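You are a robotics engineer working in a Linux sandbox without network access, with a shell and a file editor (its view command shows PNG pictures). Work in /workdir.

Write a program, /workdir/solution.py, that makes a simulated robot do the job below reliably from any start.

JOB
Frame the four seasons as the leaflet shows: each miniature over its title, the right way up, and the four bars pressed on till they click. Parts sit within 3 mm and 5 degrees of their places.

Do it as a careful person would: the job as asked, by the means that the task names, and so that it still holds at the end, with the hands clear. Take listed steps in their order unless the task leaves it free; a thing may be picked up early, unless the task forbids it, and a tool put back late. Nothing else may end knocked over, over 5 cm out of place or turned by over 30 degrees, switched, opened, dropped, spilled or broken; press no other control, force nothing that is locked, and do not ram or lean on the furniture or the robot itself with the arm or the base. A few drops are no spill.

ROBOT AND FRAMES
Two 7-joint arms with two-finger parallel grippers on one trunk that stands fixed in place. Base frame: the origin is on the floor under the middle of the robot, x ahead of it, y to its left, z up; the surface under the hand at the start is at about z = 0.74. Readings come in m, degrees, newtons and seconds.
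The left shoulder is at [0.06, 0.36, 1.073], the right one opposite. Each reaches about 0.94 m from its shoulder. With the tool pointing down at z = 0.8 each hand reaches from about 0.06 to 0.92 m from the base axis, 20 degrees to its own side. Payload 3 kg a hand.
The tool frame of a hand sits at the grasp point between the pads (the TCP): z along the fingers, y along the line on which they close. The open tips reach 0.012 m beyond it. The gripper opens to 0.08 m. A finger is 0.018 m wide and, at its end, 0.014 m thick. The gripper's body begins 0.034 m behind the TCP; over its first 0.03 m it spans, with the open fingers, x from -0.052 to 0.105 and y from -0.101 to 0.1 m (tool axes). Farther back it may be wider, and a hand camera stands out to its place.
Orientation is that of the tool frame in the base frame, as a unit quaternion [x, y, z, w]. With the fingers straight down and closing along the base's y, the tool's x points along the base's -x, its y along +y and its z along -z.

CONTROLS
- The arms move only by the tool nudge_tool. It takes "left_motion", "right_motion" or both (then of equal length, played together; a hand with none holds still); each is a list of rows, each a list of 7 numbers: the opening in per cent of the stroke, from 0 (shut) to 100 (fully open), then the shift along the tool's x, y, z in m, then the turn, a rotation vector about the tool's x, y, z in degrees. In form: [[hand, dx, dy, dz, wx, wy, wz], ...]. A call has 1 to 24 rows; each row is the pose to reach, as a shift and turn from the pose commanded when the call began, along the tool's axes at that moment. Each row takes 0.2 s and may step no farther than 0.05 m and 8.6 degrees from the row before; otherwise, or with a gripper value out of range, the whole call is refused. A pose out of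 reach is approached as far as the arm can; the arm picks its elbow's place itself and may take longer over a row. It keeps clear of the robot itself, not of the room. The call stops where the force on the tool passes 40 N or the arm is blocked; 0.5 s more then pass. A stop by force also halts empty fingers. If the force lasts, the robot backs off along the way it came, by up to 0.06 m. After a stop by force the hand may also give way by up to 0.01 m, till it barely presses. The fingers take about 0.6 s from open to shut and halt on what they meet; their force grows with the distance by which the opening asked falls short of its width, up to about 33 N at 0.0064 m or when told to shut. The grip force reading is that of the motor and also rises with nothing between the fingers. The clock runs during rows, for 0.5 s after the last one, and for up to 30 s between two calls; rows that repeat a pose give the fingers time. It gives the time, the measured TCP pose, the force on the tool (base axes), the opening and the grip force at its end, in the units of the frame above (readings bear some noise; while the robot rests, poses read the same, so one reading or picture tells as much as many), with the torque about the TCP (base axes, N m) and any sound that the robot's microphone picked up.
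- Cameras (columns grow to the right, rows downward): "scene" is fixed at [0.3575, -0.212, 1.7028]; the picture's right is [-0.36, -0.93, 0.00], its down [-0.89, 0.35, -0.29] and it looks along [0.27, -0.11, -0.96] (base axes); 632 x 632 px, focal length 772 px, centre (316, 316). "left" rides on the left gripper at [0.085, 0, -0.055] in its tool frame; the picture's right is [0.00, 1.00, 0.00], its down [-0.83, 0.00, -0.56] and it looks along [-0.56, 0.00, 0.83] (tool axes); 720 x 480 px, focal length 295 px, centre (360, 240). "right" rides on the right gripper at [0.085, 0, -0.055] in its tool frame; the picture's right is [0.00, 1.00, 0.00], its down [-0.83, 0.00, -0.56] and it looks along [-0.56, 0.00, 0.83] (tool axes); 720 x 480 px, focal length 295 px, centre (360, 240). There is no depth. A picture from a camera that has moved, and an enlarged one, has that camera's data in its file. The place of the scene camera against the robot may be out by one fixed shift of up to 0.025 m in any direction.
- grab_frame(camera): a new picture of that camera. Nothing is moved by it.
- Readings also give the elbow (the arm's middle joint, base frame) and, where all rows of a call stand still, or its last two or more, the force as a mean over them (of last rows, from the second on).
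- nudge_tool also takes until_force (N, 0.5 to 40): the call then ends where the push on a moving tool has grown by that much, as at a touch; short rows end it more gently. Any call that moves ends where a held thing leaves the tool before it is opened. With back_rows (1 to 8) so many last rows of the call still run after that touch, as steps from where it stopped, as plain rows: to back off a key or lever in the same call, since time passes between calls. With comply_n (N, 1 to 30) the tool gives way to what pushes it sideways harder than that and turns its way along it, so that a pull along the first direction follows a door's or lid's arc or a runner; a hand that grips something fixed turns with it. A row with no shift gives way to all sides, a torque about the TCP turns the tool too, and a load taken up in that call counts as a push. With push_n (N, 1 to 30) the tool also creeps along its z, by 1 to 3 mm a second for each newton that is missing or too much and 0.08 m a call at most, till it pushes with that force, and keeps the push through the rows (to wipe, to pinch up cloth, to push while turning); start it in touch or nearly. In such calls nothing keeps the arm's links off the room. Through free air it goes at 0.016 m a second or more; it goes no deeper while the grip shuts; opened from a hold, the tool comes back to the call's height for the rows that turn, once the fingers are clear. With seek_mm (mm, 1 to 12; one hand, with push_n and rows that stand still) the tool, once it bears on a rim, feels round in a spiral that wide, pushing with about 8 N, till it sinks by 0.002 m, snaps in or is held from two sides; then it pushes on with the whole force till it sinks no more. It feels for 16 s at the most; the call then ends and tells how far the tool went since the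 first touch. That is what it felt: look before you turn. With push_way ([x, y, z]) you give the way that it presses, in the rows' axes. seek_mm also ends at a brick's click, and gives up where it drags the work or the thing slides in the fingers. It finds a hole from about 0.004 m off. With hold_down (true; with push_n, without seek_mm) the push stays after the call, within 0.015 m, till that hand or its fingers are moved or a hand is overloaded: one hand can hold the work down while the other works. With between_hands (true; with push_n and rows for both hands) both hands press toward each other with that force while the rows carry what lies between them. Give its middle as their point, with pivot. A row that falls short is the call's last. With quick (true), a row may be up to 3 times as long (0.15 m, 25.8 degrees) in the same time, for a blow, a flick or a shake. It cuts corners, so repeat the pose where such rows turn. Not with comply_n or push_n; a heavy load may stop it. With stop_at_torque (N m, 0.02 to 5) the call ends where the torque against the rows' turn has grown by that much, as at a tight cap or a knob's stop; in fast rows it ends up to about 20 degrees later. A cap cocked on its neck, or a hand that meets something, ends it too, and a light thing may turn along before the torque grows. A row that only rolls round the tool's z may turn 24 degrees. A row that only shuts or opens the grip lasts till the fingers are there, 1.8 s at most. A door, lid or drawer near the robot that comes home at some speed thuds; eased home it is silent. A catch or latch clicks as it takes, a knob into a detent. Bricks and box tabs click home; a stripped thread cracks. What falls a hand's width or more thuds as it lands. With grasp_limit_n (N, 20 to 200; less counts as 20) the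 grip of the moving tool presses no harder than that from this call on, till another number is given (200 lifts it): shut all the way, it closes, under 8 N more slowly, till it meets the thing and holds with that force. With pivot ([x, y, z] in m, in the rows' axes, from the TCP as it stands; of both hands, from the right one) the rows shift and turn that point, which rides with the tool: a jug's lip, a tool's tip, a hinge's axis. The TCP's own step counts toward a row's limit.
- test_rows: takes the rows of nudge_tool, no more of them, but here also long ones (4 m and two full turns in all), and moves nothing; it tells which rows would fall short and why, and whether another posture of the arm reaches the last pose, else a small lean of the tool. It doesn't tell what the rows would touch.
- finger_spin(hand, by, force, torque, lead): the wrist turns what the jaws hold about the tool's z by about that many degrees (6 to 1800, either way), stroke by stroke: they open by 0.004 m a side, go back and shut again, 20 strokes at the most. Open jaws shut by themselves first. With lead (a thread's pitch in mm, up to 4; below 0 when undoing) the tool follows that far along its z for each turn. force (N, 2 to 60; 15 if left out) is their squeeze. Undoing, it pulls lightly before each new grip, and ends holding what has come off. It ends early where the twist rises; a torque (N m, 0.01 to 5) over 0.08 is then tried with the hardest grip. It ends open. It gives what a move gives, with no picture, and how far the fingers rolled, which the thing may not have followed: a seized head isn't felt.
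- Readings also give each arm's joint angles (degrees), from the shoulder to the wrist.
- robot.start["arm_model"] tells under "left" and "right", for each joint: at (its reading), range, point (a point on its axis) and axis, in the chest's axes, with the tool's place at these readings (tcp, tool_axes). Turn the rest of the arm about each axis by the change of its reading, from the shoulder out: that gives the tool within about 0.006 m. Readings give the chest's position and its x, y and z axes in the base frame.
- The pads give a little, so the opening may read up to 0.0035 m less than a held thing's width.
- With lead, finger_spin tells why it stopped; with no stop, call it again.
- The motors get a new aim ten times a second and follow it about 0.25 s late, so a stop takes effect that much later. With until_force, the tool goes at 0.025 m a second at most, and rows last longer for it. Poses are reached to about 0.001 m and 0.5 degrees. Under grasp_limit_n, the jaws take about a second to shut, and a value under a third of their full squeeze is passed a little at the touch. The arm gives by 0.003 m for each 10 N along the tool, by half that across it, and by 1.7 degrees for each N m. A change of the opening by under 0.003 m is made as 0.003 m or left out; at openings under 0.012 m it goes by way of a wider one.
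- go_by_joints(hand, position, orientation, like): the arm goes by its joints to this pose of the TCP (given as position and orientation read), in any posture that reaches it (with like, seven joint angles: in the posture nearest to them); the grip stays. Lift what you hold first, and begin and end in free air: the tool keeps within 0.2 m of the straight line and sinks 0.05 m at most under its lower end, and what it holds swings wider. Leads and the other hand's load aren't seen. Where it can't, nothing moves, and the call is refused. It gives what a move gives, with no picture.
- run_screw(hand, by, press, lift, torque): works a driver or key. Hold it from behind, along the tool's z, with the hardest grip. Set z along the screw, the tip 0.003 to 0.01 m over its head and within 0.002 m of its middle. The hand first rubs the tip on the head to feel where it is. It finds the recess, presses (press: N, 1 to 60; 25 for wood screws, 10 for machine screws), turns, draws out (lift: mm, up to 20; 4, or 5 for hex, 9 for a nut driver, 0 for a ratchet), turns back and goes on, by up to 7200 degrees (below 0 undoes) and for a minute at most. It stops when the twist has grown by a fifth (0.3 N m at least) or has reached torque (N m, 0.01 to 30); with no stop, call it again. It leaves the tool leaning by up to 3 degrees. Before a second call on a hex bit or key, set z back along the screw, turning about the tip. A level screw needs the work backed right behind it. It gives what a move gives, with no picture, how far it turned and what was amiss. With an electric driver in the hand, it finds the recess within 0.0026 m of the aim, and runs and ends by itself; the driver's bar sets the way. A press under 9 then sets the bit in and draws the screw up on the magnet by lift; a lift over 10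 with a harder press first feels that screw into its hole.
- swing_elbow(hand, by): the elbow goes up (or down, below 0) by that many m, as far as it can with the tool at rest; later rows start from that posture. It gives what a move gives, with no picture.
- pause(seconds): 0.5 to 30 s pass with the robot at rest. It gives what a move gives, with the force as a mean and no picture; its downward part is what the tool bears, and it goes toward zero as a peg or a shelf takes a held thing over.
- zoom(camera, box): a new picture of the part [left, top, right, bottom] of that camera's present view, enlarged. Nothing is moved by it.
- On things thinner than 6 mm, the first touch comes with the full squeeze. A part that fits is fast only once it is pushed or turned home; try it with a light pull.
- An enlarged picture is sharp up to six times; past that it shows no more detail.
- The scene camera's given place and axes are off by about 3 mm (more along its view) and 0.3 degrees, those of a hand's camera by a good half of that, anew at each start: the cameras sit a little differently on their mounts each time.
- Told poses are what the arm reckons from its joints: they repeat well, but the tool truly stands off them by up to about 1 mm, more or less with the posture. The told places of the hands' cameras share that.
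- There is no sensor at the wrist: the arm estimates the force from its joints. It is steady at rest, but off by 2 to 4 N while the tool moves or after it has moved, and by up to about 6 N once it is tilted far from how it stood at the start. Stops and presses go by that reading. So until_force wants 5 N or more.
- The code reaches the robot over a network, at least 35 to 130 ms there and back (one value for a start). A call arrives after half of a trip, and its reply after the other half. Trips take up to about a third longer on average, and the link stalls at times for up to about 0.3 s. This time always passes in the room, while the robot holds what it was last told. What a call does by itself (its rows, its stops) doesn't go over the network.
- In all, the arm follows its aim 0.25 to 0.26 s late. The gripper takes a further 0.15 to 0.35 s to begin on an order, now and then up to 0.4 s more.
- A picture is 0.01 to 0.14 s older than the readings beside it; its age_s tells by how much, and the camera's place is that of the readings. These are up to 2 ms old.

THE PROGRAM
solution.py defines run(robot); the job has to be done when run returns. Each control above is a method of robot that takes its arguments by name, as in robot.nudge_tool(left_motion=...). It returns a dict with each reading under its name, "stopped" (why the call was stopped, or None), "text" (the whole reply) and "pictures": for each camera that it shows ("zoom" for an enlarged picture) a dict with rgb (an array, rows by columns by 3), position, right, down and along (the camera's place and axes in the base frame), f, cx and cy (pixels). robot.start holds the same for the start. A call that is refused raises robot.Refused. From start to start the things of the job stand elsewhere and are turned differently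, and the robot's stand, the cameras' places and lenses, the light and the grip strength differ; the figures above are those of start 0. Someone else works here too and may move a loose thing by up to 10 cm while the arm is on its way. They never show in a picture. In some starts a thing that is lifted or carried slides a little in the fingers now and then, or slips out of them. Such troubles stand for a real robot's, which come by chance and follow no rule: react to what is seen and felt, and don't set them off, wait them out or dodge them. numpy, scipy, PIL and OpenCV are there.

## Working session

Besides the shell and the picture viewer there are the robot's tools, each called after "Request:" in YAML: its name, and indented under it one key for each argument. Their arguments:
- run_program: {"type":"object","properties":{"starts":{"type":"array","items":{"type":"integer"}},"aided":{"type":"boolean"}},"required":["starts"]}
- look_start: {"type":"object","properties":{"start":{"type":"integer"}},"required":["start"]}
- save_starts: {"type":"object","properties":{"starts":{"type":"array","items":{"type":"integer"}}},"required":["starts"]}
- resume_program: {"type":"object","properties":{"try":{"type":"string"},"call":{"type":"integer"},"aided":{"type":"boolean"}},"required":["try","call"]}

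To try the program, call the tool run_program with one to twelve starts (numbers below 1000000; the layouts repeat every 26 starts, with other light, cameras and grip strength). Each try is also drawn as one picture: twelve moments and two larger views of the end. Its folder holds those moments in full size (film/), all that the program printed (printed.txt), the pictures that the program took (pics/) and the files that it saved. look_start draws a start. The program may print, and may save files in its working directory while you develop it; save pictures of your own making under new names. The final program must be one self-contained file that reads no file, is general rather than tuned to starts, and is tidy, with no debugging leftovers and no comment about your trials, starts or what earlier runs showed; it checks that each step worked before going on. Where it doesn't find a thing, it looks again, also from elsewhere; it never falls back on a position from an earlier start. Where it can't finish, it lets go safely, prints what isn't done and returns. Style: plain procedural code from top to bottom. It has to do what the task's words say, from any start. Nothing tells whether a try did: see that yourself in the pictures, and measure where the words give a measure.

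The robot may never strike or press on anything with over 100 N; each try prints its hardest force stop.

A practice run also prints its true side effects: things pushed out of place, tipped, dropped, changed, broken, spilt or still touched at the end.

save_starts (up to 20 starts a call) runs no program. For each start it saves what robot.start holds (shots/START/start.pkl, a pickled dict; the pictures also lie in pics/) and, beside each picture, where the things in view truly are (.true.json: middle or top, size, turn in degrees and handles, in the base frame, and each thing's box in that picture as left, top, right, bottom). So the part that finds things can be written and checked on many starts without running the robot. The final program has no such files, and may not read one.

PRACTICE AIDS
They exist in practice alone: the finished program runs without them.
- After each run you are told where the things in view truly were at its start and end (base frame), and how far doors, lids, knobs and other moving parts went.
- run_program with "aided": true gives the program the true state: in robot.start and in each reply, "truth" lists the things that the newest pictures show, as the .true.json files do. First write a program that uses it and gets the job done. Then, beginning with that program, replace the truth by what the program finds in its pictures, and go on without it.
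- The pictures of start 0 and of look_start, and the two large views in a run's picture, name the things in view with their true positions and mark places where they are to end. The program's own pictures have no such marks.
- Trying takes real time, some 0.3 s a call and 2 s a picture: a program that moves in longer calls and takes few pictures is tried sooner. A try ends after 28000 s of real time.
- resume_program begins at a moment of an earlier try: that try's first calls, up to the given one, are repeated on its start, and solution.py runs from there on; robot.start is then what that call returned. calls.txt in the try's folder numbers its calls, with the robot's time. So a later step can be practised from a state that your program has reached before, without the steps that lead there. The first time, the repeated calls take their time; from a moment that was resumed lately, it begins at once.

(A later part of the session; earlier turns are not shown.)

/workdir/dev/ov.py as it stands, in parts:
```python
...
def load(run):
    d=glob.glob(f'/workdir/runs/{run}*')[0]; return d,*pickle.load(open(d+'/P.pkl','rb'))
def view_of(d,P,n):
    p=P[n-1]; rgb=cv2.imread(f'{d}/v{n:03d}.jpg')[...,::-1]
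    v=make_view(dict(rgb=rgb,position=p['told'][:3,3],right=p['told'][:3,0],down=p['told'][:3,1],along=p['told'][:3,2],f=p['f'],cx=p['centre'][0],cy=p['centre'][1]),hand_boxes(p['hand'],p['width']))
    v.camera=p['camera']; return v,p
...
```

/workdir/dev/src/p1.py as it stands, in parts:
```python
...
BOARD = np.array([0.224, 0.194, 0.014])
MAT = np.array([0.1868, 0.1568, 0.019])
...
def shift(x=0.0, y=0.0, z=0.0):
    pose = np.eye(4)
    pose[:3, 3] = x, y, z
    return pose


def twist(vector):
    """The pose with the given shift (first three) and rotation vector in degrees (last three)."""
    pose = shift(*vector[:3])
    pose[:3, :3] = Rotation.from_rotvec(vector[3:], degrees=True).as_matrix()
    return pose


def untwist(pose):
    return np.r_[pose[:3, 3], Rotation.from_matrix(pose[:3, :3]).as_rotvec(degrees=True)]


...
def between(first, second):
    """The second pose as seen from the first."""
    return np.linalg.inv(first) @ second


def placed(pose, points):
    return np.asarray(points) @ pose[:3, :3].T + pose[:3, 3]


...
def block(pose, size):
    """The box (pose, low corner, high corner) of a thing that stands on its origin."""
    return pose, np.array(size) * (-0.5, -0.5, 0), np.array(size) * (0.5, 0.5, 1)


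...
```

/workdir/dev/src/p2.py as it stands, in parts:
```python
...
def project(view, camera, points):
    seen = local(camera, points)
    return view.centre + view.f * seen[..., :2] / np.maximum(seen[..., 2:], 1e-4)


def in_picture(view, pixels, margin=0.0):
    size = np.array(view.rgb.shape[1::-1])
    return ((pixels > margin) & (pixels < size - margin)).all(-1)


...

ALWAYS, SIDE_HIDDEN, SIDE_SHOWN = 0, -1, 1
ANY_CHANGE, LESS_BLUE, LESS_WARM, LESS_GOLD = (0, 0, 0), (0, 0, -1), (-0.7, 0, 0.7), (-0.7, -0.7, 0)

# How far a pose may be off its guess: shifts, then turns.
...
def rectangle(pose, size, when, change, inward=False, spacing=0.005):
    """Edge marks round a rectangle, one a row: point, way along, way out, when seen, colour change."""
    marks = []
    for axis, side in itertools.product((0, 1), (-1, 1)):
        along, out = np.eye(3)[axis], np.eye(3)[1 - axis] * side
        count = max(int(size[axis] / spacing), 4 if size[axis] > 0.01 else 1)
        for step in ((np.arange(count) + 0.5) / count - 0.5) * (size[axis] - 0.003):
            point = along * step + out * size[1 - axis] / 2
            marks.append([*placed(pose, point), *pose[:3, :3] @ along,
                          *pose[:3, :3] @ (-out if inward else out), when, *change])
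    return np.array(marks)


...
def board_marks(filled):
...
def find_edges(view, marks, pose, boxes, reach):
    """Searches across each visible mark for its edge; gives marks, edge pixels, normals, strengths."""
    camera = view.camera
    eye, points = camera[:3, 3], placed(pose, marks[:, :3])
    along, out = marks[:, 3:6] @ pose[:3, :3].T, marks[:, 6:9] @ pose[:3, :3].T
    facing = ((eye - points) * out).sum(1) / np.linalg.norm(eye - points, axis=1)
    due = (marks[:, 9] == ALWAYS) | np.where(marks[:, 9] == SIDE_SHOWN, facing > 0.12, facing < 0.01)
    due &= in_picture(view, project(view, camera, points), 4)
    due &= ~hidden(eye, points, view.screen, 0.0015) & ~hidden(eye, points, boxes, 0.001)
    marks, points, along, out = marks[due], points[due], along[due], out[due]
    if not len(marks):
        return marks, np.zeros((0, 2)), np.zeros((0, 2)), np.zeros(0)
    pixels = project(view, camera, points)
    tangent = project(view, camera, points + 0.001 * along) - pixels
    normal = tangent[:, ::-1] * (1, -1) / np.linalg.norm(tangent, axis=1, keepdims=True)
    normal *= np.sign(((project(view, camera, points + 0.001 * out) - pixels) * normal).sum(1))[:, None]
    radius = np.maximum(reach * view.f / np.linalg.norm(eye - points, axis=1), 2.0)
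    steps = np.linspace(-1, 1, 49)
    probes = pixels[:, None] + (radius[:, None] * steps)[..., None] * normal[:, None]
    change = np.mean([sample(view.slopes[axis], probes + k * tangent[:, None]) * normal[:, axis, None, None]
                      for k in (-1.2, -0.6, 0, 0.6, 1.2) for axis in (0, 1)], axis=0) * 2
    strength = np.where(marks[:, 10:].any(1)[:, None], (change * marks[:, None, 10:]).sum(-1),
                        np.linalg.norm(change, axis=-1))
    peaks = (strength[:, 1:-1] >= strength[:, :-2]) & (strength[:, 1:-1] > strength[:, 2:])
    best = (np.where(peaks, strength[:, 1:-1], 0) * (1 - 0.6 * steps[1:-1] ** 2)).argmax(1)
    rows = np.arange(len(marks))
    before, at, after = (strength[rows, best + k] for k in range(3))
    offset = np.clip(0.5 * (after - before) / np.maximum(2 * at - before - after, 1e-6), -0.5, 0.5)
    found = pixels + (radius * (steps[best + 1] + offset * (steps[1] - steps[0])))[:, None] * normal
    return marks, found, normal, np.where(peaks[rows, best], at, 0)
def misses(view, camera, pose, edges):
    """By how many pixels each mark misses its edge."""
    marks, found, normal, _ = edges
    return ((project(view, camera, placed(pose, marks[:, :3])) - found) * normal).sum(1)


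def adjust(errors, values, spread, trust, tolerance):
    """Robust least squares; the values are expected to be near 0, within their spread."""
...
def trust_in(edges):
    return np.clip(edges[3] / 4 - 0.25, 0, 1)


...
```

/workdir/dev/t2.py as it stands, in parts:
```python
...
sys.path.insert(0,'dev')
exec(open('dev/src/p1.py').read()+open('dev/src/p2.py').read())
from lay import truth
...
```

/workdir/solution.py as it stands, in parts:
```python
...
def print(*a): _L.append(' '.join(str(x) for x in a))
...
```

```bash
cd /workdir; sed -n '/seat [45]/,$p' runs/015_start12/log.txt | cut -c1-200 | head -44; echo;  sed -n '/seat [45]/,$p' runs/015_start0/log.txt | cut -c1-200 | head -50
```

```text
next_move [0.0s] seat 5 long bar [180.   0.   0.] place None
  bar measure_loose pic41 q=0.91 d=[-1.16  0.1   0.49  0.04 -0.25 -0.11]
  grip long bar pic42 edge q=0.95 w=0.0171 d=[-1.   -0.14  1.31  0.4   0.34 -0.03]
pick [0.3s] long bar w=0.0171 stance [ 0.76 -0.2   0.78 90.58  0.24 -0.08] grip [-1.   -0.14  1.31  0.4   0.34 -0.03]
  grip long bar pic44 edge q=0.90 w=0.0171 d=[-0.1  -0.03  0.48 -0.19 -0.33  0.14]
  ERR [ 0.5  -0.21 16.39 -0.04  0.27 -0.01]
  grip long bar pic46 edge q=0.94 w=0.0171 d=[ 0.09 -0.01 -0.65 -0.37  0.28  0.08]
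  ERR [-0.03 -0.88  1.18 -0.45 -0.06 -0.21]
  ERR [-1.24  0.82 12.7   0.12 -0.12 -0.28]
  t=266.8 row 9 (right hand): the force on the tool changed by as much as  [] F=[-1.4, 1.1, 0.4] w=0.0171
  ERR [ 0.17 -0.44  1.29 -0.45 -0.14 -0.17]
  t=270.4 row 15 (right hand): the force on the tool changed by as much as ['heard: snap'] F=[-0.6, -1.1, 1.8] w=0.0171
  PRESS True [-0.04 -0.13 -0.35 -0.44 -0.37 -0.05]
  bar measure_seated pic47 q=0.95 d=[ 1.02 -0.54  0.45 -0.22 -0.65 -0.12]
SEATED [ 1.02 -0.54  0.45 -0.22 -0.65 -0.12]
survey [2.7s] board (0.591,-0.177,0.7404,-5) wall -0.534 foot 0.840 front 0.344 clutter 1747 lon(0.803,-0.212,0.7404,90) sho(0.651,0.047,0.7404,-9) sho(0.563,-0.019,0.7404,13)
next_move [0.4s] seat 4 long bar [  0.   0. -15.] place (0.749,-0.224,0.7404,90)
  bar measure_loose pic49 q=0.98 d=[ 4.59 -1.18 -1.11  0.11 -0.11 -0.09]
  grip long bar pic50 edge q=0.82 w=0.0174 d=[-0.01 -0.01 -1.51  0.12  0.75  0.68]
pick [0.5s] long bar w=0.0174 stance [  0.8   -0.21   0.78  89.68  -0.33 -14.74] grip [-0.01 -0.01 -1.51  0.12  0.75  0.68]
  grip long bar pic51 edge q=0.97 w=0.0174 d=[ 0.   -0.02  0.45  0.   -0.43 -0.13]
survey [2.6s] board (0.591,-0.177,0.7404,-5) wall -0.534 foot 0.840 front 0.342 clutter 1737 lon(0.749,-0.229,0.7404,-90) sho(0.651,0.047,0.7404,-9) sho(0.564,-0.019,0.7404,13)
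next_move [0.0s] seat 4 long bar [180.   0.   0.] place None
  bar measure_loose pic53 q=0.93 d=[-1.35  0.8   0.26  0.02 -0.21 -0.14]
  grip long bar pic54 edge q=0.85 w=0.0174 d=[-0.75 -0.24  1.31  0.13 -0.18 -0.12]
pick [0.2s] long bar w=0.0174 stance [ 0.75 -0.26  0.78 89.53  0.51  0.14] grip [-0.75 -0.24  1.31  0.13 -0.18 -0.12]
  fit fit_board pic55 q=0.79 d=[ 0.9   1.61  0.68 -0.07 -0.02  0.03]
  grip long bar pic56 edge q=0.92 w=0.0174 d=[-0.   -0.05  0.35 -0.14 -0.02  0.14]
  ERR [-0.72 -2.38 15.56  0.23 -0.22 -0.05]
  fit fit_board pic57 q=0.75 d=[ 0.14  0.58 -0.01 -0.03 -0.01  0.14]
  grip long bar pic58 edge q=0.91 w=0.0174 d=[-0.09 -0.06  0.34 -0.12  0.16  0.03]
  ERR [ 0.38 -0.61 -0.38 -0.36 -0.31 -0.22]
  ERR [-0.93  0.6  12.79  0.19  0.07  0.31]
  t=355.9 row 6 (right hand): the force on the tool changed by as much as  [] F=[0.8, 1.2, -0.5] w=0.0174
  ERR [-0.57  0.94  7.9   0.2  -0.27  0.31]
  t=359.8 row 16 (right hand): the force on the tool changed by as much as [] F=[0.2, -0.9, -0.9] w=0.0174
  t=365.2  ['heard: snap'] F=[-11.5, -7.8, 25.8] w=0.0174
  PRESS True [-0.84 -1.18 -5.46 -0.28  0.17  0.08]
Looking again: the hand fell short of its place.
survey [2.6s] board (0.591,-0.177,0.7404,-6) wall -0.534 foot 0.840 front 0.346 clutter 1730 lon(0.599,-0.086,0.7404,-5) sho(0.563,-0.019,0.7404,13) sho(0.651,0.047,0.7404,-9)
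next_move [1.6s] seat 4 short bar [0. 0. 0.] place (0.451,0.016,0.7404,13)
  bar measure_loose pic60 q=0.93 d=[-0.79  0.5   0.36 -0.03  0.18  0.12]
  grip short bar pic61 edge q=0.92 w=0.0171 d=[-0.98 -0.24  0.29  0.23  0.19  0.16]
pick [0.2s] short bar w=0.0171 stance [ 0.56 -0.02  0.78 13.34  0.09 -0.05] grip [-0.98 -0.24  0.29  0.23  0.19  0.16]

next_move [0.5s] seat 5 long bar [180.   0.   0.] place (0.743,-0.272,0.7408,-89)
  bar measure_loose pic45 q=0.93 d=[ 0.81  0.36  0.62  0.01  0.04 -0.03]
  grip long bar pic46 edge q=0.96 w=0.017 d=[0.54 1.08 0.28 0.12 0.27 0.14]
pick [0.2s] long bar w=0.017 stance [ 0.76 -0.22  0.78 91.16 -0.14 -0.07] grip [0.54 1.08 0.28 0.12 0.27 0.14]
  grip long bar pic47 edge q=0.96 w=0.017 d=[-0.    0.05  0.57  0.03 -0.41  0.02]
survey [2.6s] board (0.601,-0.239,0.7408,-93) wall -0.580 foot 0.838 front 0.340 clutter 3635 lon(0.745,-0.270,0.7408,91) lon(0.799,-0.233,0.7408,88) sho(0.634,-0.077,0.7408,5) sho(0.571,0.004,0.7408,
next_move [0.0s] seat 5 long bar [180.   0.   0.] place None
  bar measure_loose pic49 q=0.95 d=[ 1.34 -0.65  0.79  0.02 -0.1   0.01]
  grip long bar pic50 edge q=0.90 w=0.017 d=[ 0.93  1.14  0.98  0.23 -0.31  0.26]
pick [0.2s] long bar w=0.017 stance [ 0.75 -0.3   0.78 91.11  0.09 -0.45] grip [ 0.93  1.14  0.98  0.23 -0.31  0.26]
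  grip long bar pic52 edge q=0.93 w=0.017 d=[ 0.09 -0.   -0.07 -0.06  0.02 -0.03]
  ERR [-0.38 -0.55 17.68 -0.11 -0.28 -0.26]
  grip long bar pic54 edge q=0.90 w=0.017 d=[-0.    0.01  0.19 -0.03 -0.33 -0.02]
  ERR [-0.06 -1.02  0.53 -0.01  0.47  0.3 ]
  ERR [ 1.15 -0.22 13.16 -0.23 -0.05 -0.16]
  t=353.1 row 6 (right hand): the force on the tool changed by as much as  [] F=[-3.2, 1.8, 1.5] w=0.017
  ERR [ 1.38 -0.94  8.76 -0.39 -0.05 -0.25]
  t=356.2 row 13 (right hand): the force on the tool changed by as much as [] F=[-4.0, 2.2, 0.4] w=0.017
  t=360.9 row 21 (right hand): the force on the tool changed by as much as ['heard: snap'] F=[-4.8, 0.2, 3.7] w=0.017
  PRESS True [ 2.6  -1.13 -0.44 -0.23 -0.05 -0.16]
  bar measure_seated pic55 q=0.97 d=[ 1.4  -1.61  1.2   0.07  0.41 -0.03]
SEATED [ 1.4  -1.61  1.2   0.07  0.41 -0.03]
survey [2.6s] board (0.602,-0.240,0.7408,-93) wall -0.582 foot 0.838 front 0.344 clutter 3666 lon(0.799,-0.233,0.7408,-92) sho(0.571,0.004,0.7408,-9) sho(0.634,-0.077,0.7408,5)
next_move [0.4s] seat 4 long bar [180.   0. -15.] place (0.749,-0.242,0.7408,-92)
  bar measure_loose pic57 q=0.97 d=[-2.08  0.41 -1.02 -0.1   0.11 -0.02]
  grip long bar pic58 edge q=0.78 w=0.0173 d=[ 0.21  1.14 -2.42 -0.18 -0.62  0.28]
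pick [0.5s] long bar w=0.0173 stance [  0.8   -0.23   0.78  88.2   -0.15 -14.98] grip [ 0.21  1.14 -2.42 -0.18 -0.62  0.28]
  grip long bar pic59 edge q=0.99 w=0.0173 d=[ 0.    0.    0.17 -0.    0.8  -0.22]
  t=400.3 row 9 (right hand): the force on the tool changed by as much as  [] F=[-1.5, 0.2, 2.2] w=0.0173
survey [2.6s] board (0.602,-0.240,0.7408,-93) wall -0.582 foot 0.838 front 0.340 clutter 3669 lon(0.750,-0.244,0.7408,-92) sho(0.571,0.004,0.7408,-9) sho(0.633,-0.077,0.7408,5)
next_move [0.0s] seat 4 long bar [180.   0.   0.] place None
  bar measure_loose pic61 q=0.92 d=[ 0.54 -0.04  0.65  0.02 -0.05  0.03]
  grip long bar pic62 edge q=0.91 w=0.017 d=[ 0.86  1.16  0.69  0.17 -0.01  0.13]
pick [0.2s] long bar w=0.017 stance [ 0.75 -0.28  0.78 88.32 -0.1  -0.23] grip [ 0.86  1.16  0.69  0.17 -0.01  0.13]
  grip long bar pic64 edge q=0.96 w=0.017 d=[-0.21  0.02  0.07  0.03 -0.26  0.05]
  ERR [-0.45  1.9  17.53  0.27  0.53 -0.37]
  grip long bar pic66 edge q=0.90 w=0.017 d=[ 0.3  -0.01  0.23  0.16  0.23 -0.03]
  ERR [ 0.61  0.58 -0.6   0.14 -0.57  0.18]
  ERR [ 0.52 -1.29 13.18 -0.34 -0.06  0.13]
  t=441.1 row 6 (right hand): the force on the tool changed by as much as  [] F=[-0.3, 0.1, 1.0] w=0.017
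  ERR [ 0.75 -0.64  9.52 -0.26  0.02  0.13]
  t=444.6 row 14 (right hand): the force on the tool changed by as much as [] F=[0.6, -0.8, 3.8] w=0.017
  t=448.8 row 18 (right hand): the force on the tool changed by as much as [] F=[1.6, -1.6, 3.3] w=0.017
  PRESS False [1.23 0.24 8.91 0.38 0.2  0.29]
  fit fit_board pic67 q=0.72 d=[ 4.65  5.15  2.65 -0.06  0.07  0.21]
  bar measure_seated pic67 q=0.90 d=[-3.79 -2.35  0.03  0.14  0.45 -0.02]
SEATED [-3.79 -2.35  0.03  0.14  0.45 -0.02]
Looking again: the long bar does not lie right in its seat.
survey [2.7s] board (0.602,-0.240,0.7408,-93) wall -0.582 foot 0.838 front 0.342 clutter 3670 lon(0.694,-0.244,0.7408,-93) sho(0.571,0.004,0.7408,-9) sho(0.633,-0.078,0.7408,5)
next_move TROUBLE there is no way to take hold of the long bar
```

```bash
cd /workdir; grep calibrate runs/015_start0/log.txt runs/015_start12/log.txt; head -c 600 shots/0/pics/*right*.true.json; python dev/ov.py 015_start0 53 55 63 65 66 67
```

```text
runs/015_start0/log.txt:calibrate [0.6s] mount [ 0.24  2.01 -6.65  0.13  0.05 -0.18] table 0.7408
runs/015_start12/log.txt:calibrate [0.8s] mount [ 1.2  -1.   -1.2   0.   -0.09  0.17] table 0.7404
{"time_s": 0.0, "things": [{"name": "frame backboard", "centre": [0.601, -0.242, 0.752], "size": [0.224, 0.194, 0.024], "yaw": -93.0, "tilt": 0, "foot_top_z": [0.74, 0.764], "box": [428, 182, 607, 291]}, {"name": "autumn miniature", "centre": [0.44, -0.436, 0.748], "size": [0.068, 0.048, 0.016], "yaw": 82.0, "tilt": 0, "foot_top_z": [0.74, 0.756], "box": [367, 118, 426, 165]}, {"name": "winter miniature", "centre": [0.607, -0.427, 0.748], "size": [0.068, 0.048, 0.016], "yaw": -68.0, "tilt": 0, "foot_top_z": [0.74, 0.756], "box": [369, 225, 418, 264]}, {"name": "spring miniature", "centre": [0.
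```

View /workdir/dev/a.png

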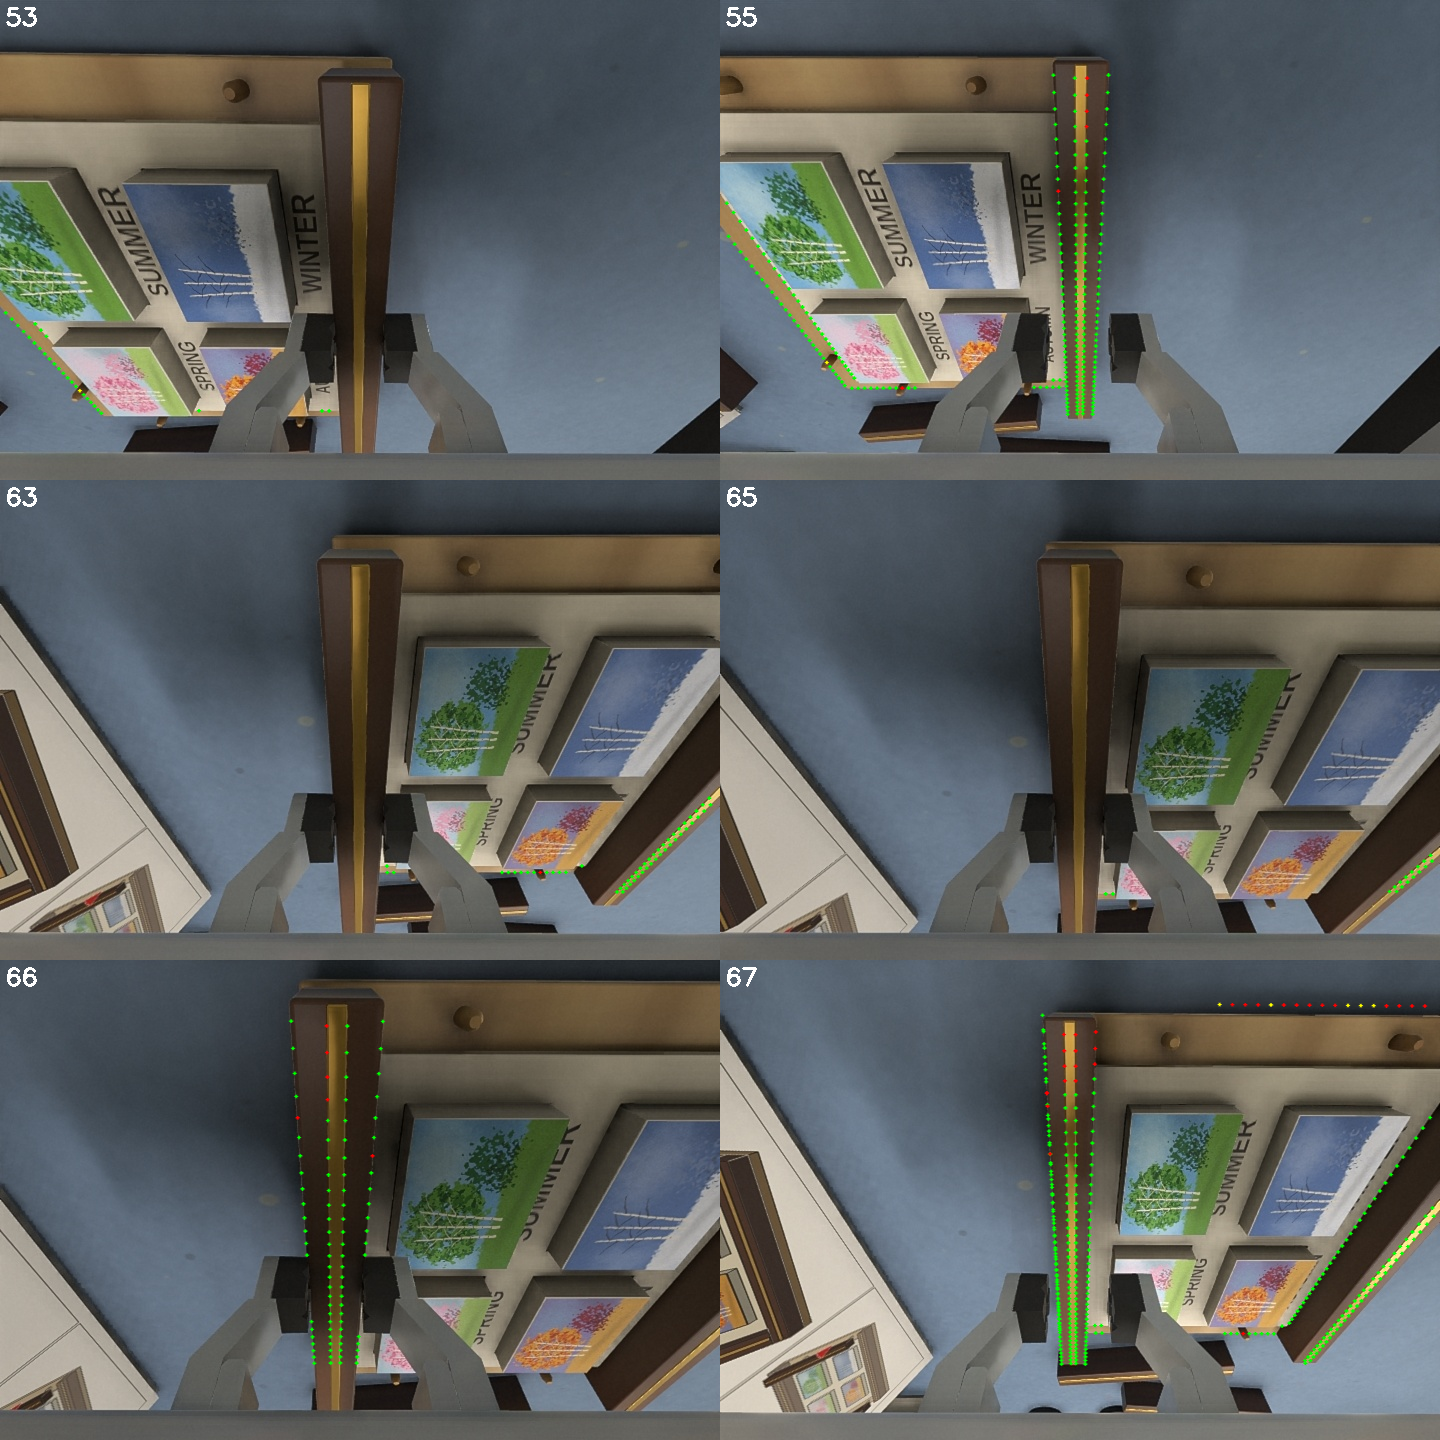

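```bash
cd /workdir; awk '$2>432 && $2<446' runs/015_start0/calls.txt; cat dev/src/p1.py > solution.py; cat >> solution.py <<'EOF'
np.set_printoptions(precision=2, suppress=True, linewidth=160)
def pose_in(reply, hand):
    pose = shift(*reply[hand + "_position"])
    pose[:3, :3] = Rotation.from_quat(reply[hand + "_orientation"]).as_matrix()
    return pose
def run(robot):
    print([k for k in robot.start if not k.startswith(('left','right'))])
    H0 = pose_in(robot.start, 'right'); C = [H0]
    def go(tag, offs, **k):
        poses = [H0 @ twist(np.array(o) * (1e-3, 1e-3, 1e-3, 1, 1, 1)) for o in offs]
        r = robot.nudge_tool(right_motion=[[0, *untwist(between(C[0], p)).tolist()] for p in poses], **k)
        C[0] = poses[-1]
        print(tag, untwist(between(C[0], pose_in(r, 'right'))) * (1e3, 1e3, 1e3, 1, 1, 1))
    def to(a, b, n): return [np.array(a) + (np.array(b) - a) * min(k / n, 1) for k in range(1, n + 4)]
    Z = [0] * 6; cur = Z
    go('still', [Z] * 3); go('still', [Z] * 10)
    for t in ([0,0,-10,0,0,0], [0,0,0,0,0,0], [1,0,0,0,0,0], [2,0,0,0,0,0], [0,0,0,0,0,0], [0,1,0,0,0,0], [0,2,0,0,0,0], [0,0,0,0,0,0], [0,0,-20,0,0,0], [0,0,-10,0,0,0], [0,0,-5,0,0,0], [0,0,-3,0,0,0], [0,0,-1,0,0,0], [0,0,-1,0,0,.5], [0,0,-1,0,.5,.5], [0,0,0,0,0,0]):
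        go(t, to(cur, t, 4)); cur = t
        if t[2] in (-10, -3) or t[0] == 1: go('  wait', [t] * 10)
EOF
```

```text
216 433.9 s nudge_tool
217 433.9 s grab_frame
218 434.0 s zoom
219 437.2 s nudge_tool
220 437.3 s grab_frame
221 437.4 s zoom
222 439.3 s nudge_tool
223 441.1 s nudge_tool
224 444.6 s nudge_tool
```

Request:
resume_program:
  try: "015_start0"
  call: 219

```text
start 0: the program ran to its end; ended at 483 s after 22 calls; force stops 0; side effects: fr long1 is still touched; picture: runs/016_start0/film.png
truly, at the start (base frame, m): frame backboard middle [0.601, -0.242, 0.752], turned -93.0 degrees; autumn miniature middle [0.44, -0.436, 0.748], turned 82.0 degrees; winter miniature middle [0.607, -0.427, 0.748], turned -68.0 degrees; spring miniature middle [0.698, -0.424, 0.748], turned -92.0 degrees; summer miniature middle [0.743, -0.513, 0.748], turned 24.0 degrees; long frame bar middle [0.761, -0.265, 0.752], turned -89.0 degrees; short frame bar middle [0.635, -0.079, 0.752], turned 95.0 degrees; long frame bar middle [0.8, -0.236, 0.752], turned -92.0 degrees; short frame bar middle [0.572, 0.001, 0.752], turned -99.0 degrees; rinsing grid middle [0.565, 0.062, 0.767], turned 90.0 degrees; rinsing grid middle [0.653, 0.062, 0.767], turned 90.0 degrees; yellow rinsing cup middle [0.565, 0.145, 0.762], turned 90.0 degrees; blue rinsing cup middle [0.653, 0.145, 0.762], turned 90.0 degrees; rinsing grid middle [0.741, 0.062, 0.767], turned 90.0 degrees; red rinsing cup middle [0.741, 0.145, 0.762], turned 90.0 degrees; black thumb nut middle [0.77, 0.215, 0.748], turned 90.0 degrees
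truly, at the end (base frame, m): frame backboard middle [0.602, -0.241, 0.752], turned -93.0 degrees; autumn miniature middle [0.572, -0.197, 0.762], turned -93.0 degrees; winter miniature middle [0.568, -0.283, 0.762], turned -93.0 degrees; spring miniature middle [0.643, -0.2, 0.762], turned -92.0 degrees; summer miniature middle [0.639, -0.286, 0.762], turned -92.0 degrees; long frame bar middle [0.514, -0.237, 0.766], turned -93.0 degrees; short frame bar middle [0.635, -0.079, 0.752], turned 95.0 degrees; long frame bar middle [0.688, -0.245, 0.781], turned -92.0 degrees; short frame bar middle [0.572, 0.001, 0.752], turned -99.0 degrees; frame leaflet middle [0.934, -0.293, 0.873], turned -89.0 degrees; rinsing grid middle [0.653, 0.062, 0.767], turned 90.0 degrees; rinsing grid middle [0.741, 0.062, 0.767], turned 90.0 degrees; rinsing grid middle [0.565, 0.062, 0.767], turned 90.0 degrees; red ringed brush middle [0.62, 0.433, 0.761], turned -90.0 degrees; yellow ringed brush middle [0.62, 0.464, 0.761], turned -90.0 degrees; brush washer base middle [0.625, 0.3, 0.758], turned -90.0 degrees
['stopped', 'text', 'time_s', 'chest position', 'chest axes', 'pictures', 'arm_model']
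still [ 0.  0. -0. -0. -0. -0.]
still [ 0.  0. -0. -0. -0. -0.]
[0, 0, -10, 0, 0, 0] [ 0.34  0.26  0.01 -0.   -0.   -0.  ]
  wait [ 0.34  0.26  0.01 -0.   -0.   -0.  ]
[0, 0, 0, 0, 0, 0] [ 0.02  0.3  -0.2  -0.   -0.   -0.  ]
[1, 0, 0, 0, 0, 0] [ 0.49 -0.27  0.32 -0.   -0.   -0.  ]
  wait [ 0.49 -0.27  0.32 -0.   -0.   -0.  ]
[2, 0, 0, 0, 0, 0] [ 0.21  0.3   0.43 -0.   -0.   -0.  ]
[0, 0, 0, 0, 0, 0] [ 0.01  0.2  -0.5  -0.   -0.   -0.  ]
[0, 1, 0, 0, 0, 0] [-0.24  0.41  0.21 -0.   -0.   -0.  ]
[0, 2, 0, 0, 0, 0] [-0.24 -0.59  0.21 -0.   -0.   -0.  ]
[0, 0, 0, 0, 0, 0] [ 0.11  0.29  0.1  -0.   -0.   -0.  ]
[0, 0, -20, 0, 0, 0] [ 0.17  0.54  0.3  -0.   -0.   -0.  ]
[0, 0, -10, 0, 0, 0] [-0.25  0.49 -0.4  -0.   -0.   -0.  ]
  wait [-0.15  0.48 -0.4  -0.   -0.   -0.  ]
[0, 0, -5, 0, 0, 0] [-0.35 -0.15  0.19 -0.   -0.   -0.  ]
[0, 0, -3, 0, 0, 0] [-0.06 -0.07 -0.3  -0.   -0.   -0.  ]
  wait [-0.06 -0.07 -0.3  -0.   -0.   -0.  ]
[0, 0, -1, 0, 0, 0] [-0.39 -0.08  0.19 -0.   -0.   -0.  ]
[0, 0, -1, 0, 0, 0.5] [-0.4  -0.17  0.19  0.   -0.   -0.5 ]
[0, 0, -1, 0, 0.5, 0.5] [-0.3  -0.08  0.19 -0.01 -0.5  -0.01]
[0, 0, 0, 0, 0, 0] [-0.3  -0.08 -0.4  -0.   -0.   -0.  ]
```

```bash
cd /workdir; cat > dev/t6.py <<'EOF'
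exec(open('/workdir/dev/ov.py').read().split("if __name__")[0])
import time
K=np.array((1e3,1e3,1e3,1,1,1))
for run in ['015_start0','015_start12','012_start10','010_start8']:
    d,P,F=load(run)
    views,edges,seen=[],[],[]
    for f in F:
        if f[1]=='calibrate':
            v,p=view_of(d,P,f[0]); views.append(v); edges.append(find_edges(v,board_marks([]),f[3],f[6],.0007)); seen.append(f[3]); B=p['board']
    print(run,len(views),views[0].f)
    for s in seen: print('   ',untwist(between(B,s))*K)
    for sp,sr,st in ((1e-6,1e-4,.0002),(.0004,.05,.0005),(.0004,.05,.0002),(.0004,.1,.005)):
        def errors(values):
            mount,board=twist(values[:6]),B@twist(values[6:12])
            return np.concatenate([misses(v,v.told@mount@twist(o),board,e) for v,e,o in zip(views,edges,values[12:].reshape(-1,6))])
        spread=np.r_[.003,.003,.004,.2,.2,.2,.01,.01,st,.01,.01,2,np.tile([sp]*3+[sr]*3,len(views))]
        values=np.zeros(len(spread)); t=time.time()
        for tol in (30,3): values=adjust(errors,values,spread,np.concatenate([trust_in(e) for e in edges]),tol)
        print('  mount',values[:6]*K,'board',np.round((B@twist(values[6:12]))[:3,3],4),'rms',np.sqrt(np.mean(errors(values)**2)).round(2),'nuis',values[12:].reshape(-1,6).std(0)*K,round(time.time()-t,1))
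EOF
python dev/t6.py; grep -h "^pick" runs/015_start0/log.txt runs/015_start12/log.txt runs/012_start10/log.txt runs/010_start8/log.txt | cut -c1-150
```

```text
015_start0 6 408.6
    [ 1.38 -1.27 -6.15  0.01 -0.   -0.04]
    [ 0.63 -0.31 -6.01  0.03  0.05 -0.03]
    [-0.22  2.82 -4.65  0.09  0.15  0.02]
    [ 0.16 -1.2  -6.26 -0.    0.11 -0.02]
    [-2.81 -2.65 -4.9  -0.07  0.16  0.02]
    [ 0.38 -1.62 -6.33 -0.05  0.02 -0.01]
  mount [ 0.25  2.01 -6.66  0.12  0.05 -0.16] board [ 0.6  -0.24  0.74] rms 0.27 nuis [0. 0. 0. 0. 0. 0.] 0.1
  mount [ 0.27  1.56 -6.09  0.09  0.02 -0.08] board [ 0.6  -0.24  0.74] rms 0.2 nuis [0.08 0.15 0.09 0.02 0.01 0.02] 0.1
  mount [ 0.27  1.53 -6.02  0.09  0.02 -0.08] board [ 0.6  -0.24  0.74] rms 0.2 nuis [0.08 0.16 0.09 0.02 0.01 0.02] 0.1
  mount [ 0.26  1.49 -6.07  0.08  0.02 -0.07] board [ 0.6  -0.24  0.74] rms 0.2 nuis [0.07 0.11 0.08 0.04 0.02 0.02] 0.1
015_start12 6 405.1
    [-1.23  0.01 -0.49 -0.06  0.03  0.03]
    [ 0.41  1.35 -0.43 -0.21 -0.03  0.01]
    [ 0.73  0.99  0.54 -0.14 -0.03  0.01]
    [-0.74  2.94 -0.56 -0.08 -0.07  0.01]
    [-1.25  3.45  0.28  0.02 -0.04  0.03]
    [-2.65  1.8  -0.75 -0.05 -0.    0.01]
  mount [ 1.15 -0.94 -1.21  0.01 -0.08  0.14] board [ 0.59 -0.18  0.74] rms 0.35 nuis [0. 0. 0. 0. 0. 0.] 0.1
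  mount [ 0.73 -1.13 -1.02 -0.01  0.03  0.06] board [ 0.59 -0.18  0.74] rms 0.24 nuis [0.14 0.1  0.07 0.01 0.01 0.02] 0.1
  mount [ 0.73 -1.17 -0.94 -0.01  0.03  0.06] board [ 0.59 -0.18  0.74] rms 0.24 nuis [0.14 0.11 0.07 0.01 0.01 0.02] 0.1
  mount [ 0.68 -1.12 -1.06 -0.01  0.05  0.02] board [ 0.59 -0.18  0.74] rms 0.24 nuis [0.11 0.06 0.09 0.02 0.03 0.03] 0.1
012_start10 6 407.4
    [ 0.95 -4.26 -0.18  0.14 -0.28 -0.04]
    [-0.83 -1.06 -0.28  0.27  0.   -0.03]
    [-0.73 -1.25  1.21  0.34  0.02 -0.04]
    [-4.15 -2.4  -0.33  0.02  0.25 -0.03]
    [-4.48 -3.25  0.89 -0.05  0.35 -0.05]
    [-3.15 -6.36 -0.32 -0.27 -0.03 -0.03]
  mount [ 1.56 -0.69 -0.9   0.29  0.01  0.07] board [ 0.67 -0.2   0.74] rms 0.23 nuis [0. 0. 0. 0. 0. 0.] 0.1
  mount [ 1.47 -0.81 -0.63  0.29  0.03  0.07] board [ 0.67 -0.2   0.74] rms 0.18 nuis [0.05 0.08 0.07 0.01 0.   0.01] 0.1
  mount [ 1.47 -0.82 -0.62  0.29  0.03  0.07] board [ 0.67 -0.2   0.74] rms 0.18 nuis [0.05 0.08 0.07 0.01 0.   0.01] 0.1
  mount [ 1.46 -0.91 -0.49  0.27  0.03  0.06] board [ 0.67 -0.2   0.74] rms 0.18 nuis [0.06 0.07 0.06 0.02 0.01 0.01] 0.1
pick [0.3s] summer w=0.067 stance [  0.74  -0.5    0.77 -65.29  -7.29  -0.16] grip [-0.75  1.08  0.22 -0.01 -0.04  0.19]
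pick [0.3s] summer w=0.067 stance [  0.42  -0.33   0.77 114.48  -0.06  -0.38] grip [ 1.05  1.1  -0.33 -0.36  0.1   0.02]
pick [0.3s] spring w=0.047 stance [ 0.7  -0.42  0.77 88.64 -0.22 -0.12] grip [ 0.51  1.14 -0.13 -0.03  0.15  0.09]
pick [0.3s] winter w=0.047 stance [  0.61  -0.42   0.77 111.92  -0.03  -0.35] grip [ 0.78  1.08 -0.27 -0.21 -0.07  0.13]
pick [0.3s] autumn w=0.047 stance [  0.44  -0.43   0.77 -98.27   0.61  -0.04] grip [-1.52  1.1  -0.2   0.03 -0.12 -0.21]
pick [0.2s] long bar w=0.017 stance [ 0.76 -0.22  0.78 91.16 -0.14 -0.07] grip [0.54 1.08 0.28 0.12 0.27 0.14]
pick [0.2s] long bar w=0.017 stance [ 0.75 -0.3   0.78 91.11  0.09 -0.45] grip [ 0.93  1.14  0.98  0.23 -0.31  0.26]
pick [0.5s] long bar w=0.0173 stance [  0.8   -0.23   0.78  88.2   -0.15 -14.98] grip [ 0.21  1.14 -2.42 -0.18 -0.62  0.28]
pick [0.2s] long bar w=0.017 stance [ 0.75 -0.28  0.78 88.32 -0.1  -0.23] grip [ 0.86  1.16  0.69  0.17 -0.01  0.13]
pick TROUBLE the long bar is no longer where it was
pick TROUBLE the long bar is no longer where it was
pick [0.3s] summer w=0.0672 stance [  0.76  -0.39   0.77 171.99   0.59  -0.32] grip [-1.14 -0.18  0.53 -0.31 -0.45  0.12]
pick [0.3s] spring w=0.0471 stance [  0.68  -0.38   0.77 -66.03  -0.4   -0.19] grip [-0.48 -0.31 -0.95 -0.15  0.47  0.09]
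pick [0.3s] winter w=0.0471 stance [  0.58  -0.38   0.77 -64.53   0.13   0.06] grip [-0.95 -0.35  0.42 -0.08 -0.1   0.13]
pick [0.3s] autumn w=0.0471 stance [  0.47  -0.39   0.77 148.58  -0.24   0.05] grip [-0.8  -0.21  0.62 -0.05  0.15  0.11]
pick [0.3s] long bar w=0.0171 stance [ 0.76 -0.2   0.78 90.58  0.24 -0.08] grip [-1.   -0.14  1.31  0.4   0.34 -0.03]
pick [0.5s] long bar w=0.0174 stance [  0.8   -0.21   0.78  89.68  -0.33 -14.74] grip [-0.01 -0.01 -1.51  0.12  0.75  0.68]
pick [0.2s] long bar w=0.0174 stance [ 0.75 -0.26  0.78 89.53  0.51  0.14] grip [-0.75 -0.24  1.31  0.13 -0.18 -0.12]
pick [0.2s] short bar w=0.0171 stance [ 0.56 -0.02  0.78 13.34  0.09 -0.05] grip [-0.98 -0.24  0.29  0.23  0.19  0.16]
pick [0.4s] summer w=0.0672 stance [ 0.84 -0.37  0.77  3.62 -0.54  0.1 ] grip [ 0.21 -0.19  0.9   0.23  0.47  0.28]
pick [0.4s] spring w=0.0472 stance [ 0.76 -0.41  0.77 69.69  0.05 -0.05] grip [-0.67 -0.15 -0.15  0.02 -0.02 -0.  ]
pick [0.3s] winter w=0.0472 stance [ 0.65 -0.38  0.77 22.49  0.25 -0.44] grip [ 0.06 -0.23  0.08 -0.54  0.1  -0.34]
pick [0.3s] autumn w=0.0472 stance [ 0.45 -0.28  0.77  1.69 -0.37 -0.05] grip [ 0.49 -0.17  0.16  0.11  0.37  0.15]
pick [0.2s] long bar w=0.0174 stance [ 0.79 -0.23  0.78 88.15  0.36  0.07] grip [ 0.05 -0.18  0.33 -0.03 -0.13  0.03]
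pick [0.1s] long bar w=0.0175 stance [ 0.84 -0.14  0.78 89.89  0.09 -9.06] grip [ 0.84  0.2   0.29 -0.82 -0.11  0.01]
pick [0.2s] long bar w=0.0174 stance [  0.82  -0.38   0.78 180.88  -0.15   0.23] grip [-0.4  -0.13  1.22  0.24  0.6   0.08]Traceback (most recent call last):
  File "/workdir/dev/t6.py", line 5, in <module>
    d,P,F=load(run)
    ^^^^^
ValueError: too many values to unpack (expected 3)
grep: runs/010_start8/log.txt: No such file or directory
```

```bash
cd /workdir; python - <<'EOF'
p='dev/src/p2.py'; s=open(p).read()
s=s.replace('''ALWAYS, SIDE_HIDDEN, SIDE_SHOWN = 0, -1, 1
ANY_CHANGE, LESS_BLUE, LESS_WARM, LESS_GOLD = (0, 0, 0), (0, 0, -1), (-0.7, 0, 0.7), (-0.7, -0.7, 0)
''','''# When an edge is sought, by the sine of the angle under which the side below it is seen.
ALWAYS, SIDE_HIDDEN, SIDE_GLIMPSED, SIDE_SHOWN = (-1, 1), (-1, 0.01), (0.01, 0.5), (0.12, 1)

# How the colour changes outward across an edge.
ANY_CHANGE, LESS_BLUE, LESS_GOLD = (0, 0, 0), (0, 0, -1), (-0.7, -0.7, 0)
LESS_WARM, MORE_WARM = (-0.7, 0, 0.7), (0.7, 0, -0.7)
''')
s=s.replace("(-out if inward else out), when, *change])","(-out if inward else out), *when, *change])")
s=s.replace("due = (marks[:, 9] == ALWAYS) | np.where(marks[:, 9] == SIDE_SHOWN, facing > 0.12, facing < 0.01)\n    due &= in_picture(view, project(view, camera, points), 4)",
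"due = (facing > marks[:, 9]) & (facing < marks[:, 10]) & in_picture(view, project(view, camera, points), 4)")
s=s.replace("marks[:, 10:].any(1)[:, None], (change * marks[:, None, 10:])","marks[:, 11:].any(1)[:, None], (change * marks[:, None, 11:])")
open(p,'w').write(s)
EOF
cat > dev/t7.py <<'EOF'
exec(open('/workdir/dev/ov.py').read().split("if __name__")[0])
rows={'board':[], 'mat':[], 'btop':[], 'mtop':[]}
for run in ['015_start0','015_start12','012_start10']:
    d,P,F=load(run)
    for f in F:
        if f[1] in('calibrate','fit_board'):
            v,p=view_of(d,P,f[0])
            if len(p['filled'])>2 or v.camera[2,3]>1.1: continue
            for k,m in (('board',rectangle(shift(z=0),BOARD,(.01,1),LESS_WARM)),('mat',rectangle(shift(z=BOARD[2]),MAT,(.01,1),MORE_WARM)),
                        ('btop',rectangle(shift(z=BOARD[2]-.0002),BOARD,SIDE_HIDDEN,LESS_WARM)),('mtop',rectangle(shift(z=MAT[2]),MAT,SIDE_HIDDEN,LESS_BLUE))):
                e=find_edges(v,m,f[3],f[6]+([block(f[3],BOARD*(.99,.99,.9))] if k=='board' else []),.002)
                if not len(e[0]): continue
                pts=placed(f[3],e[0][:,:3]); dist=np.linalg.norm(v.camera[:3,3]-pts,axis=1)
                facing=((v.camera[:3,3]-pts)*(e[0][:,6:9]@f[3][:3,:3].T)).sum(1)/dist
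                rows[k]+=list(zip(facing,-misses(v,v.camera,f[3],e)*dist/v.f*1e3,e[3]))
for k,r in rows.items():
    r=np.array(r); print(k)
    for lo,hi in ((-1,-.6),(-.6,-.3),(-.3,-.1),(-.1,.01),(.01,.05),(.05,.1),(.1,.2),(.2,.3),(.3,.5),(.5,.7),(.7,1)):
        s=r[(r[:,0]>lo)&(r[:,0]<=hi)]
        if len(s): print('  ',lo,hi,len(s),np.quantile(s[:,1],[.1,.5,.9]),np.median(s[:,2]).round(1))
EOF
python dev/t7.py
```

```text
board
   0.05 0.1 73 [-1.73 -1.47 -0.18] 6.0
   0.1 0.2 346 [-1.59 -0.69 -0.27] 5.4
mat
   0.1 0.2 99 [-1.96 -1.88 -0.25] 0.0
   0.2 0.3 205 [-0.19  0.31  0.94] 2.4
   0.3 0.5 284 [-0.51 -0.    0.71] 2.8
btop
   -1 -0.6 1214 [-0.27 -0.06  0.19] 16.4
   -0.6 -0.3 2543 [-0.2  -0.01  0.17] 13.6
   -0.3 -0.1 542 [-0.19  0.01  0.16] 13.7
   -0.1 0.01 12 [-0.32  0.08  0.55] 12.4
mtop
   -1 -0.6 1003 [-0.13  0.07  0.21] 29.4
   -0.6 -0.3 1687 [-0.13 -0.02  0.11] 30.1
   -0.3 -0.1 903 [-0.13 -0.01  0.13] 31.6
   -0.1 0.01 142 [-0.13  0.02  0.1 ] 33.5
```

```bash
cd /workdir; sed -i "s/rectangle(shift(z=0),BOARD,(.01,1),LESS_WARM)/rectangle(shift(z=BOARD[2]-.0002),BOARD,(.01,1),LESS_GOLD)/; s/rectangle(shift(z=BOARD\[2\]),MAT,(.01,1),MORE_WARM)/rectangle(shift(z=MAT[2]),MAT,(.01,1),LESS_BLUE)/; s/if len(p\['filled'\])>2 or v.camera/if len(p['filled'])>3 or v.camera/; s/+(\[block(f\[3\],BOARD\*(.99,.99,.9))\] if k=='board' else \[\])//" dev/t7.py; python dev/t7.py | head -18; python - <<'EOF'
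import cv2,numpy as np
ims=[cv2.resize(cv2.imread(f)[y:y+130,x:x+260],None,fx=2.7,fy=2.7,interpolation=cv2.INTER_CUBIC) for f,x,y in (('runs/015_start0/v053.jpg',170,30),('runs/015_start0/v063.jpg',290,30),('runs/015_start12/v045.jpg',170,30),('runs/015_start12/v057.jpg',290,30),('runs/012_start10/v045.jpg',170,30),('runs/012_start12/v061.jpg',290,30))]
cv2.imwrite('dev/a.png',np.vstack([np.hstack(ims[k:k+2]) for k in (0,2,4)]))
EOF
```

```text
board
   0.05 0.1 78 [-0.56 -0.45 -0.36] 27.4
   0.1 0.2 472 [-0.52 -0.32  0.13] 22.4
   0.2 0.3 190 [-0.38 -0.26 -0.05] 39.6
   0.3 0.5 11 [-0.38 -0.28 -0.16] 50.4
mat
   0.1 0.2 90 [-0.2  -0.14  0.  ] 32.9
   0.2 0.3 203 [-0.3  -0.02  0.13] 29.5
   0.3 0.5 377 [-0.18 -0.03  0.13] 31.4
   0.5 0.7 6 [-0.1  -0.06 -0.02] 28.5
btop
   -1 -0.6 1491 [-0.27 -0.07  0.19] 16.7
   -0.6 -0.3 2814 [-0.2  -0.01  0.17] 13.6
   -0.3 -0.1 551 [-0.19  0.01  0.17] 13.7
   -0.1 0.01 12 [-0.32  0.08  0.55] 12.4
mtop
   -1 -0.6 1227 [-0.13  0.07  0.21] 29.3
   -0.6 -0.3 1905 [-0.13 -0.01  0.12] 29.4
```

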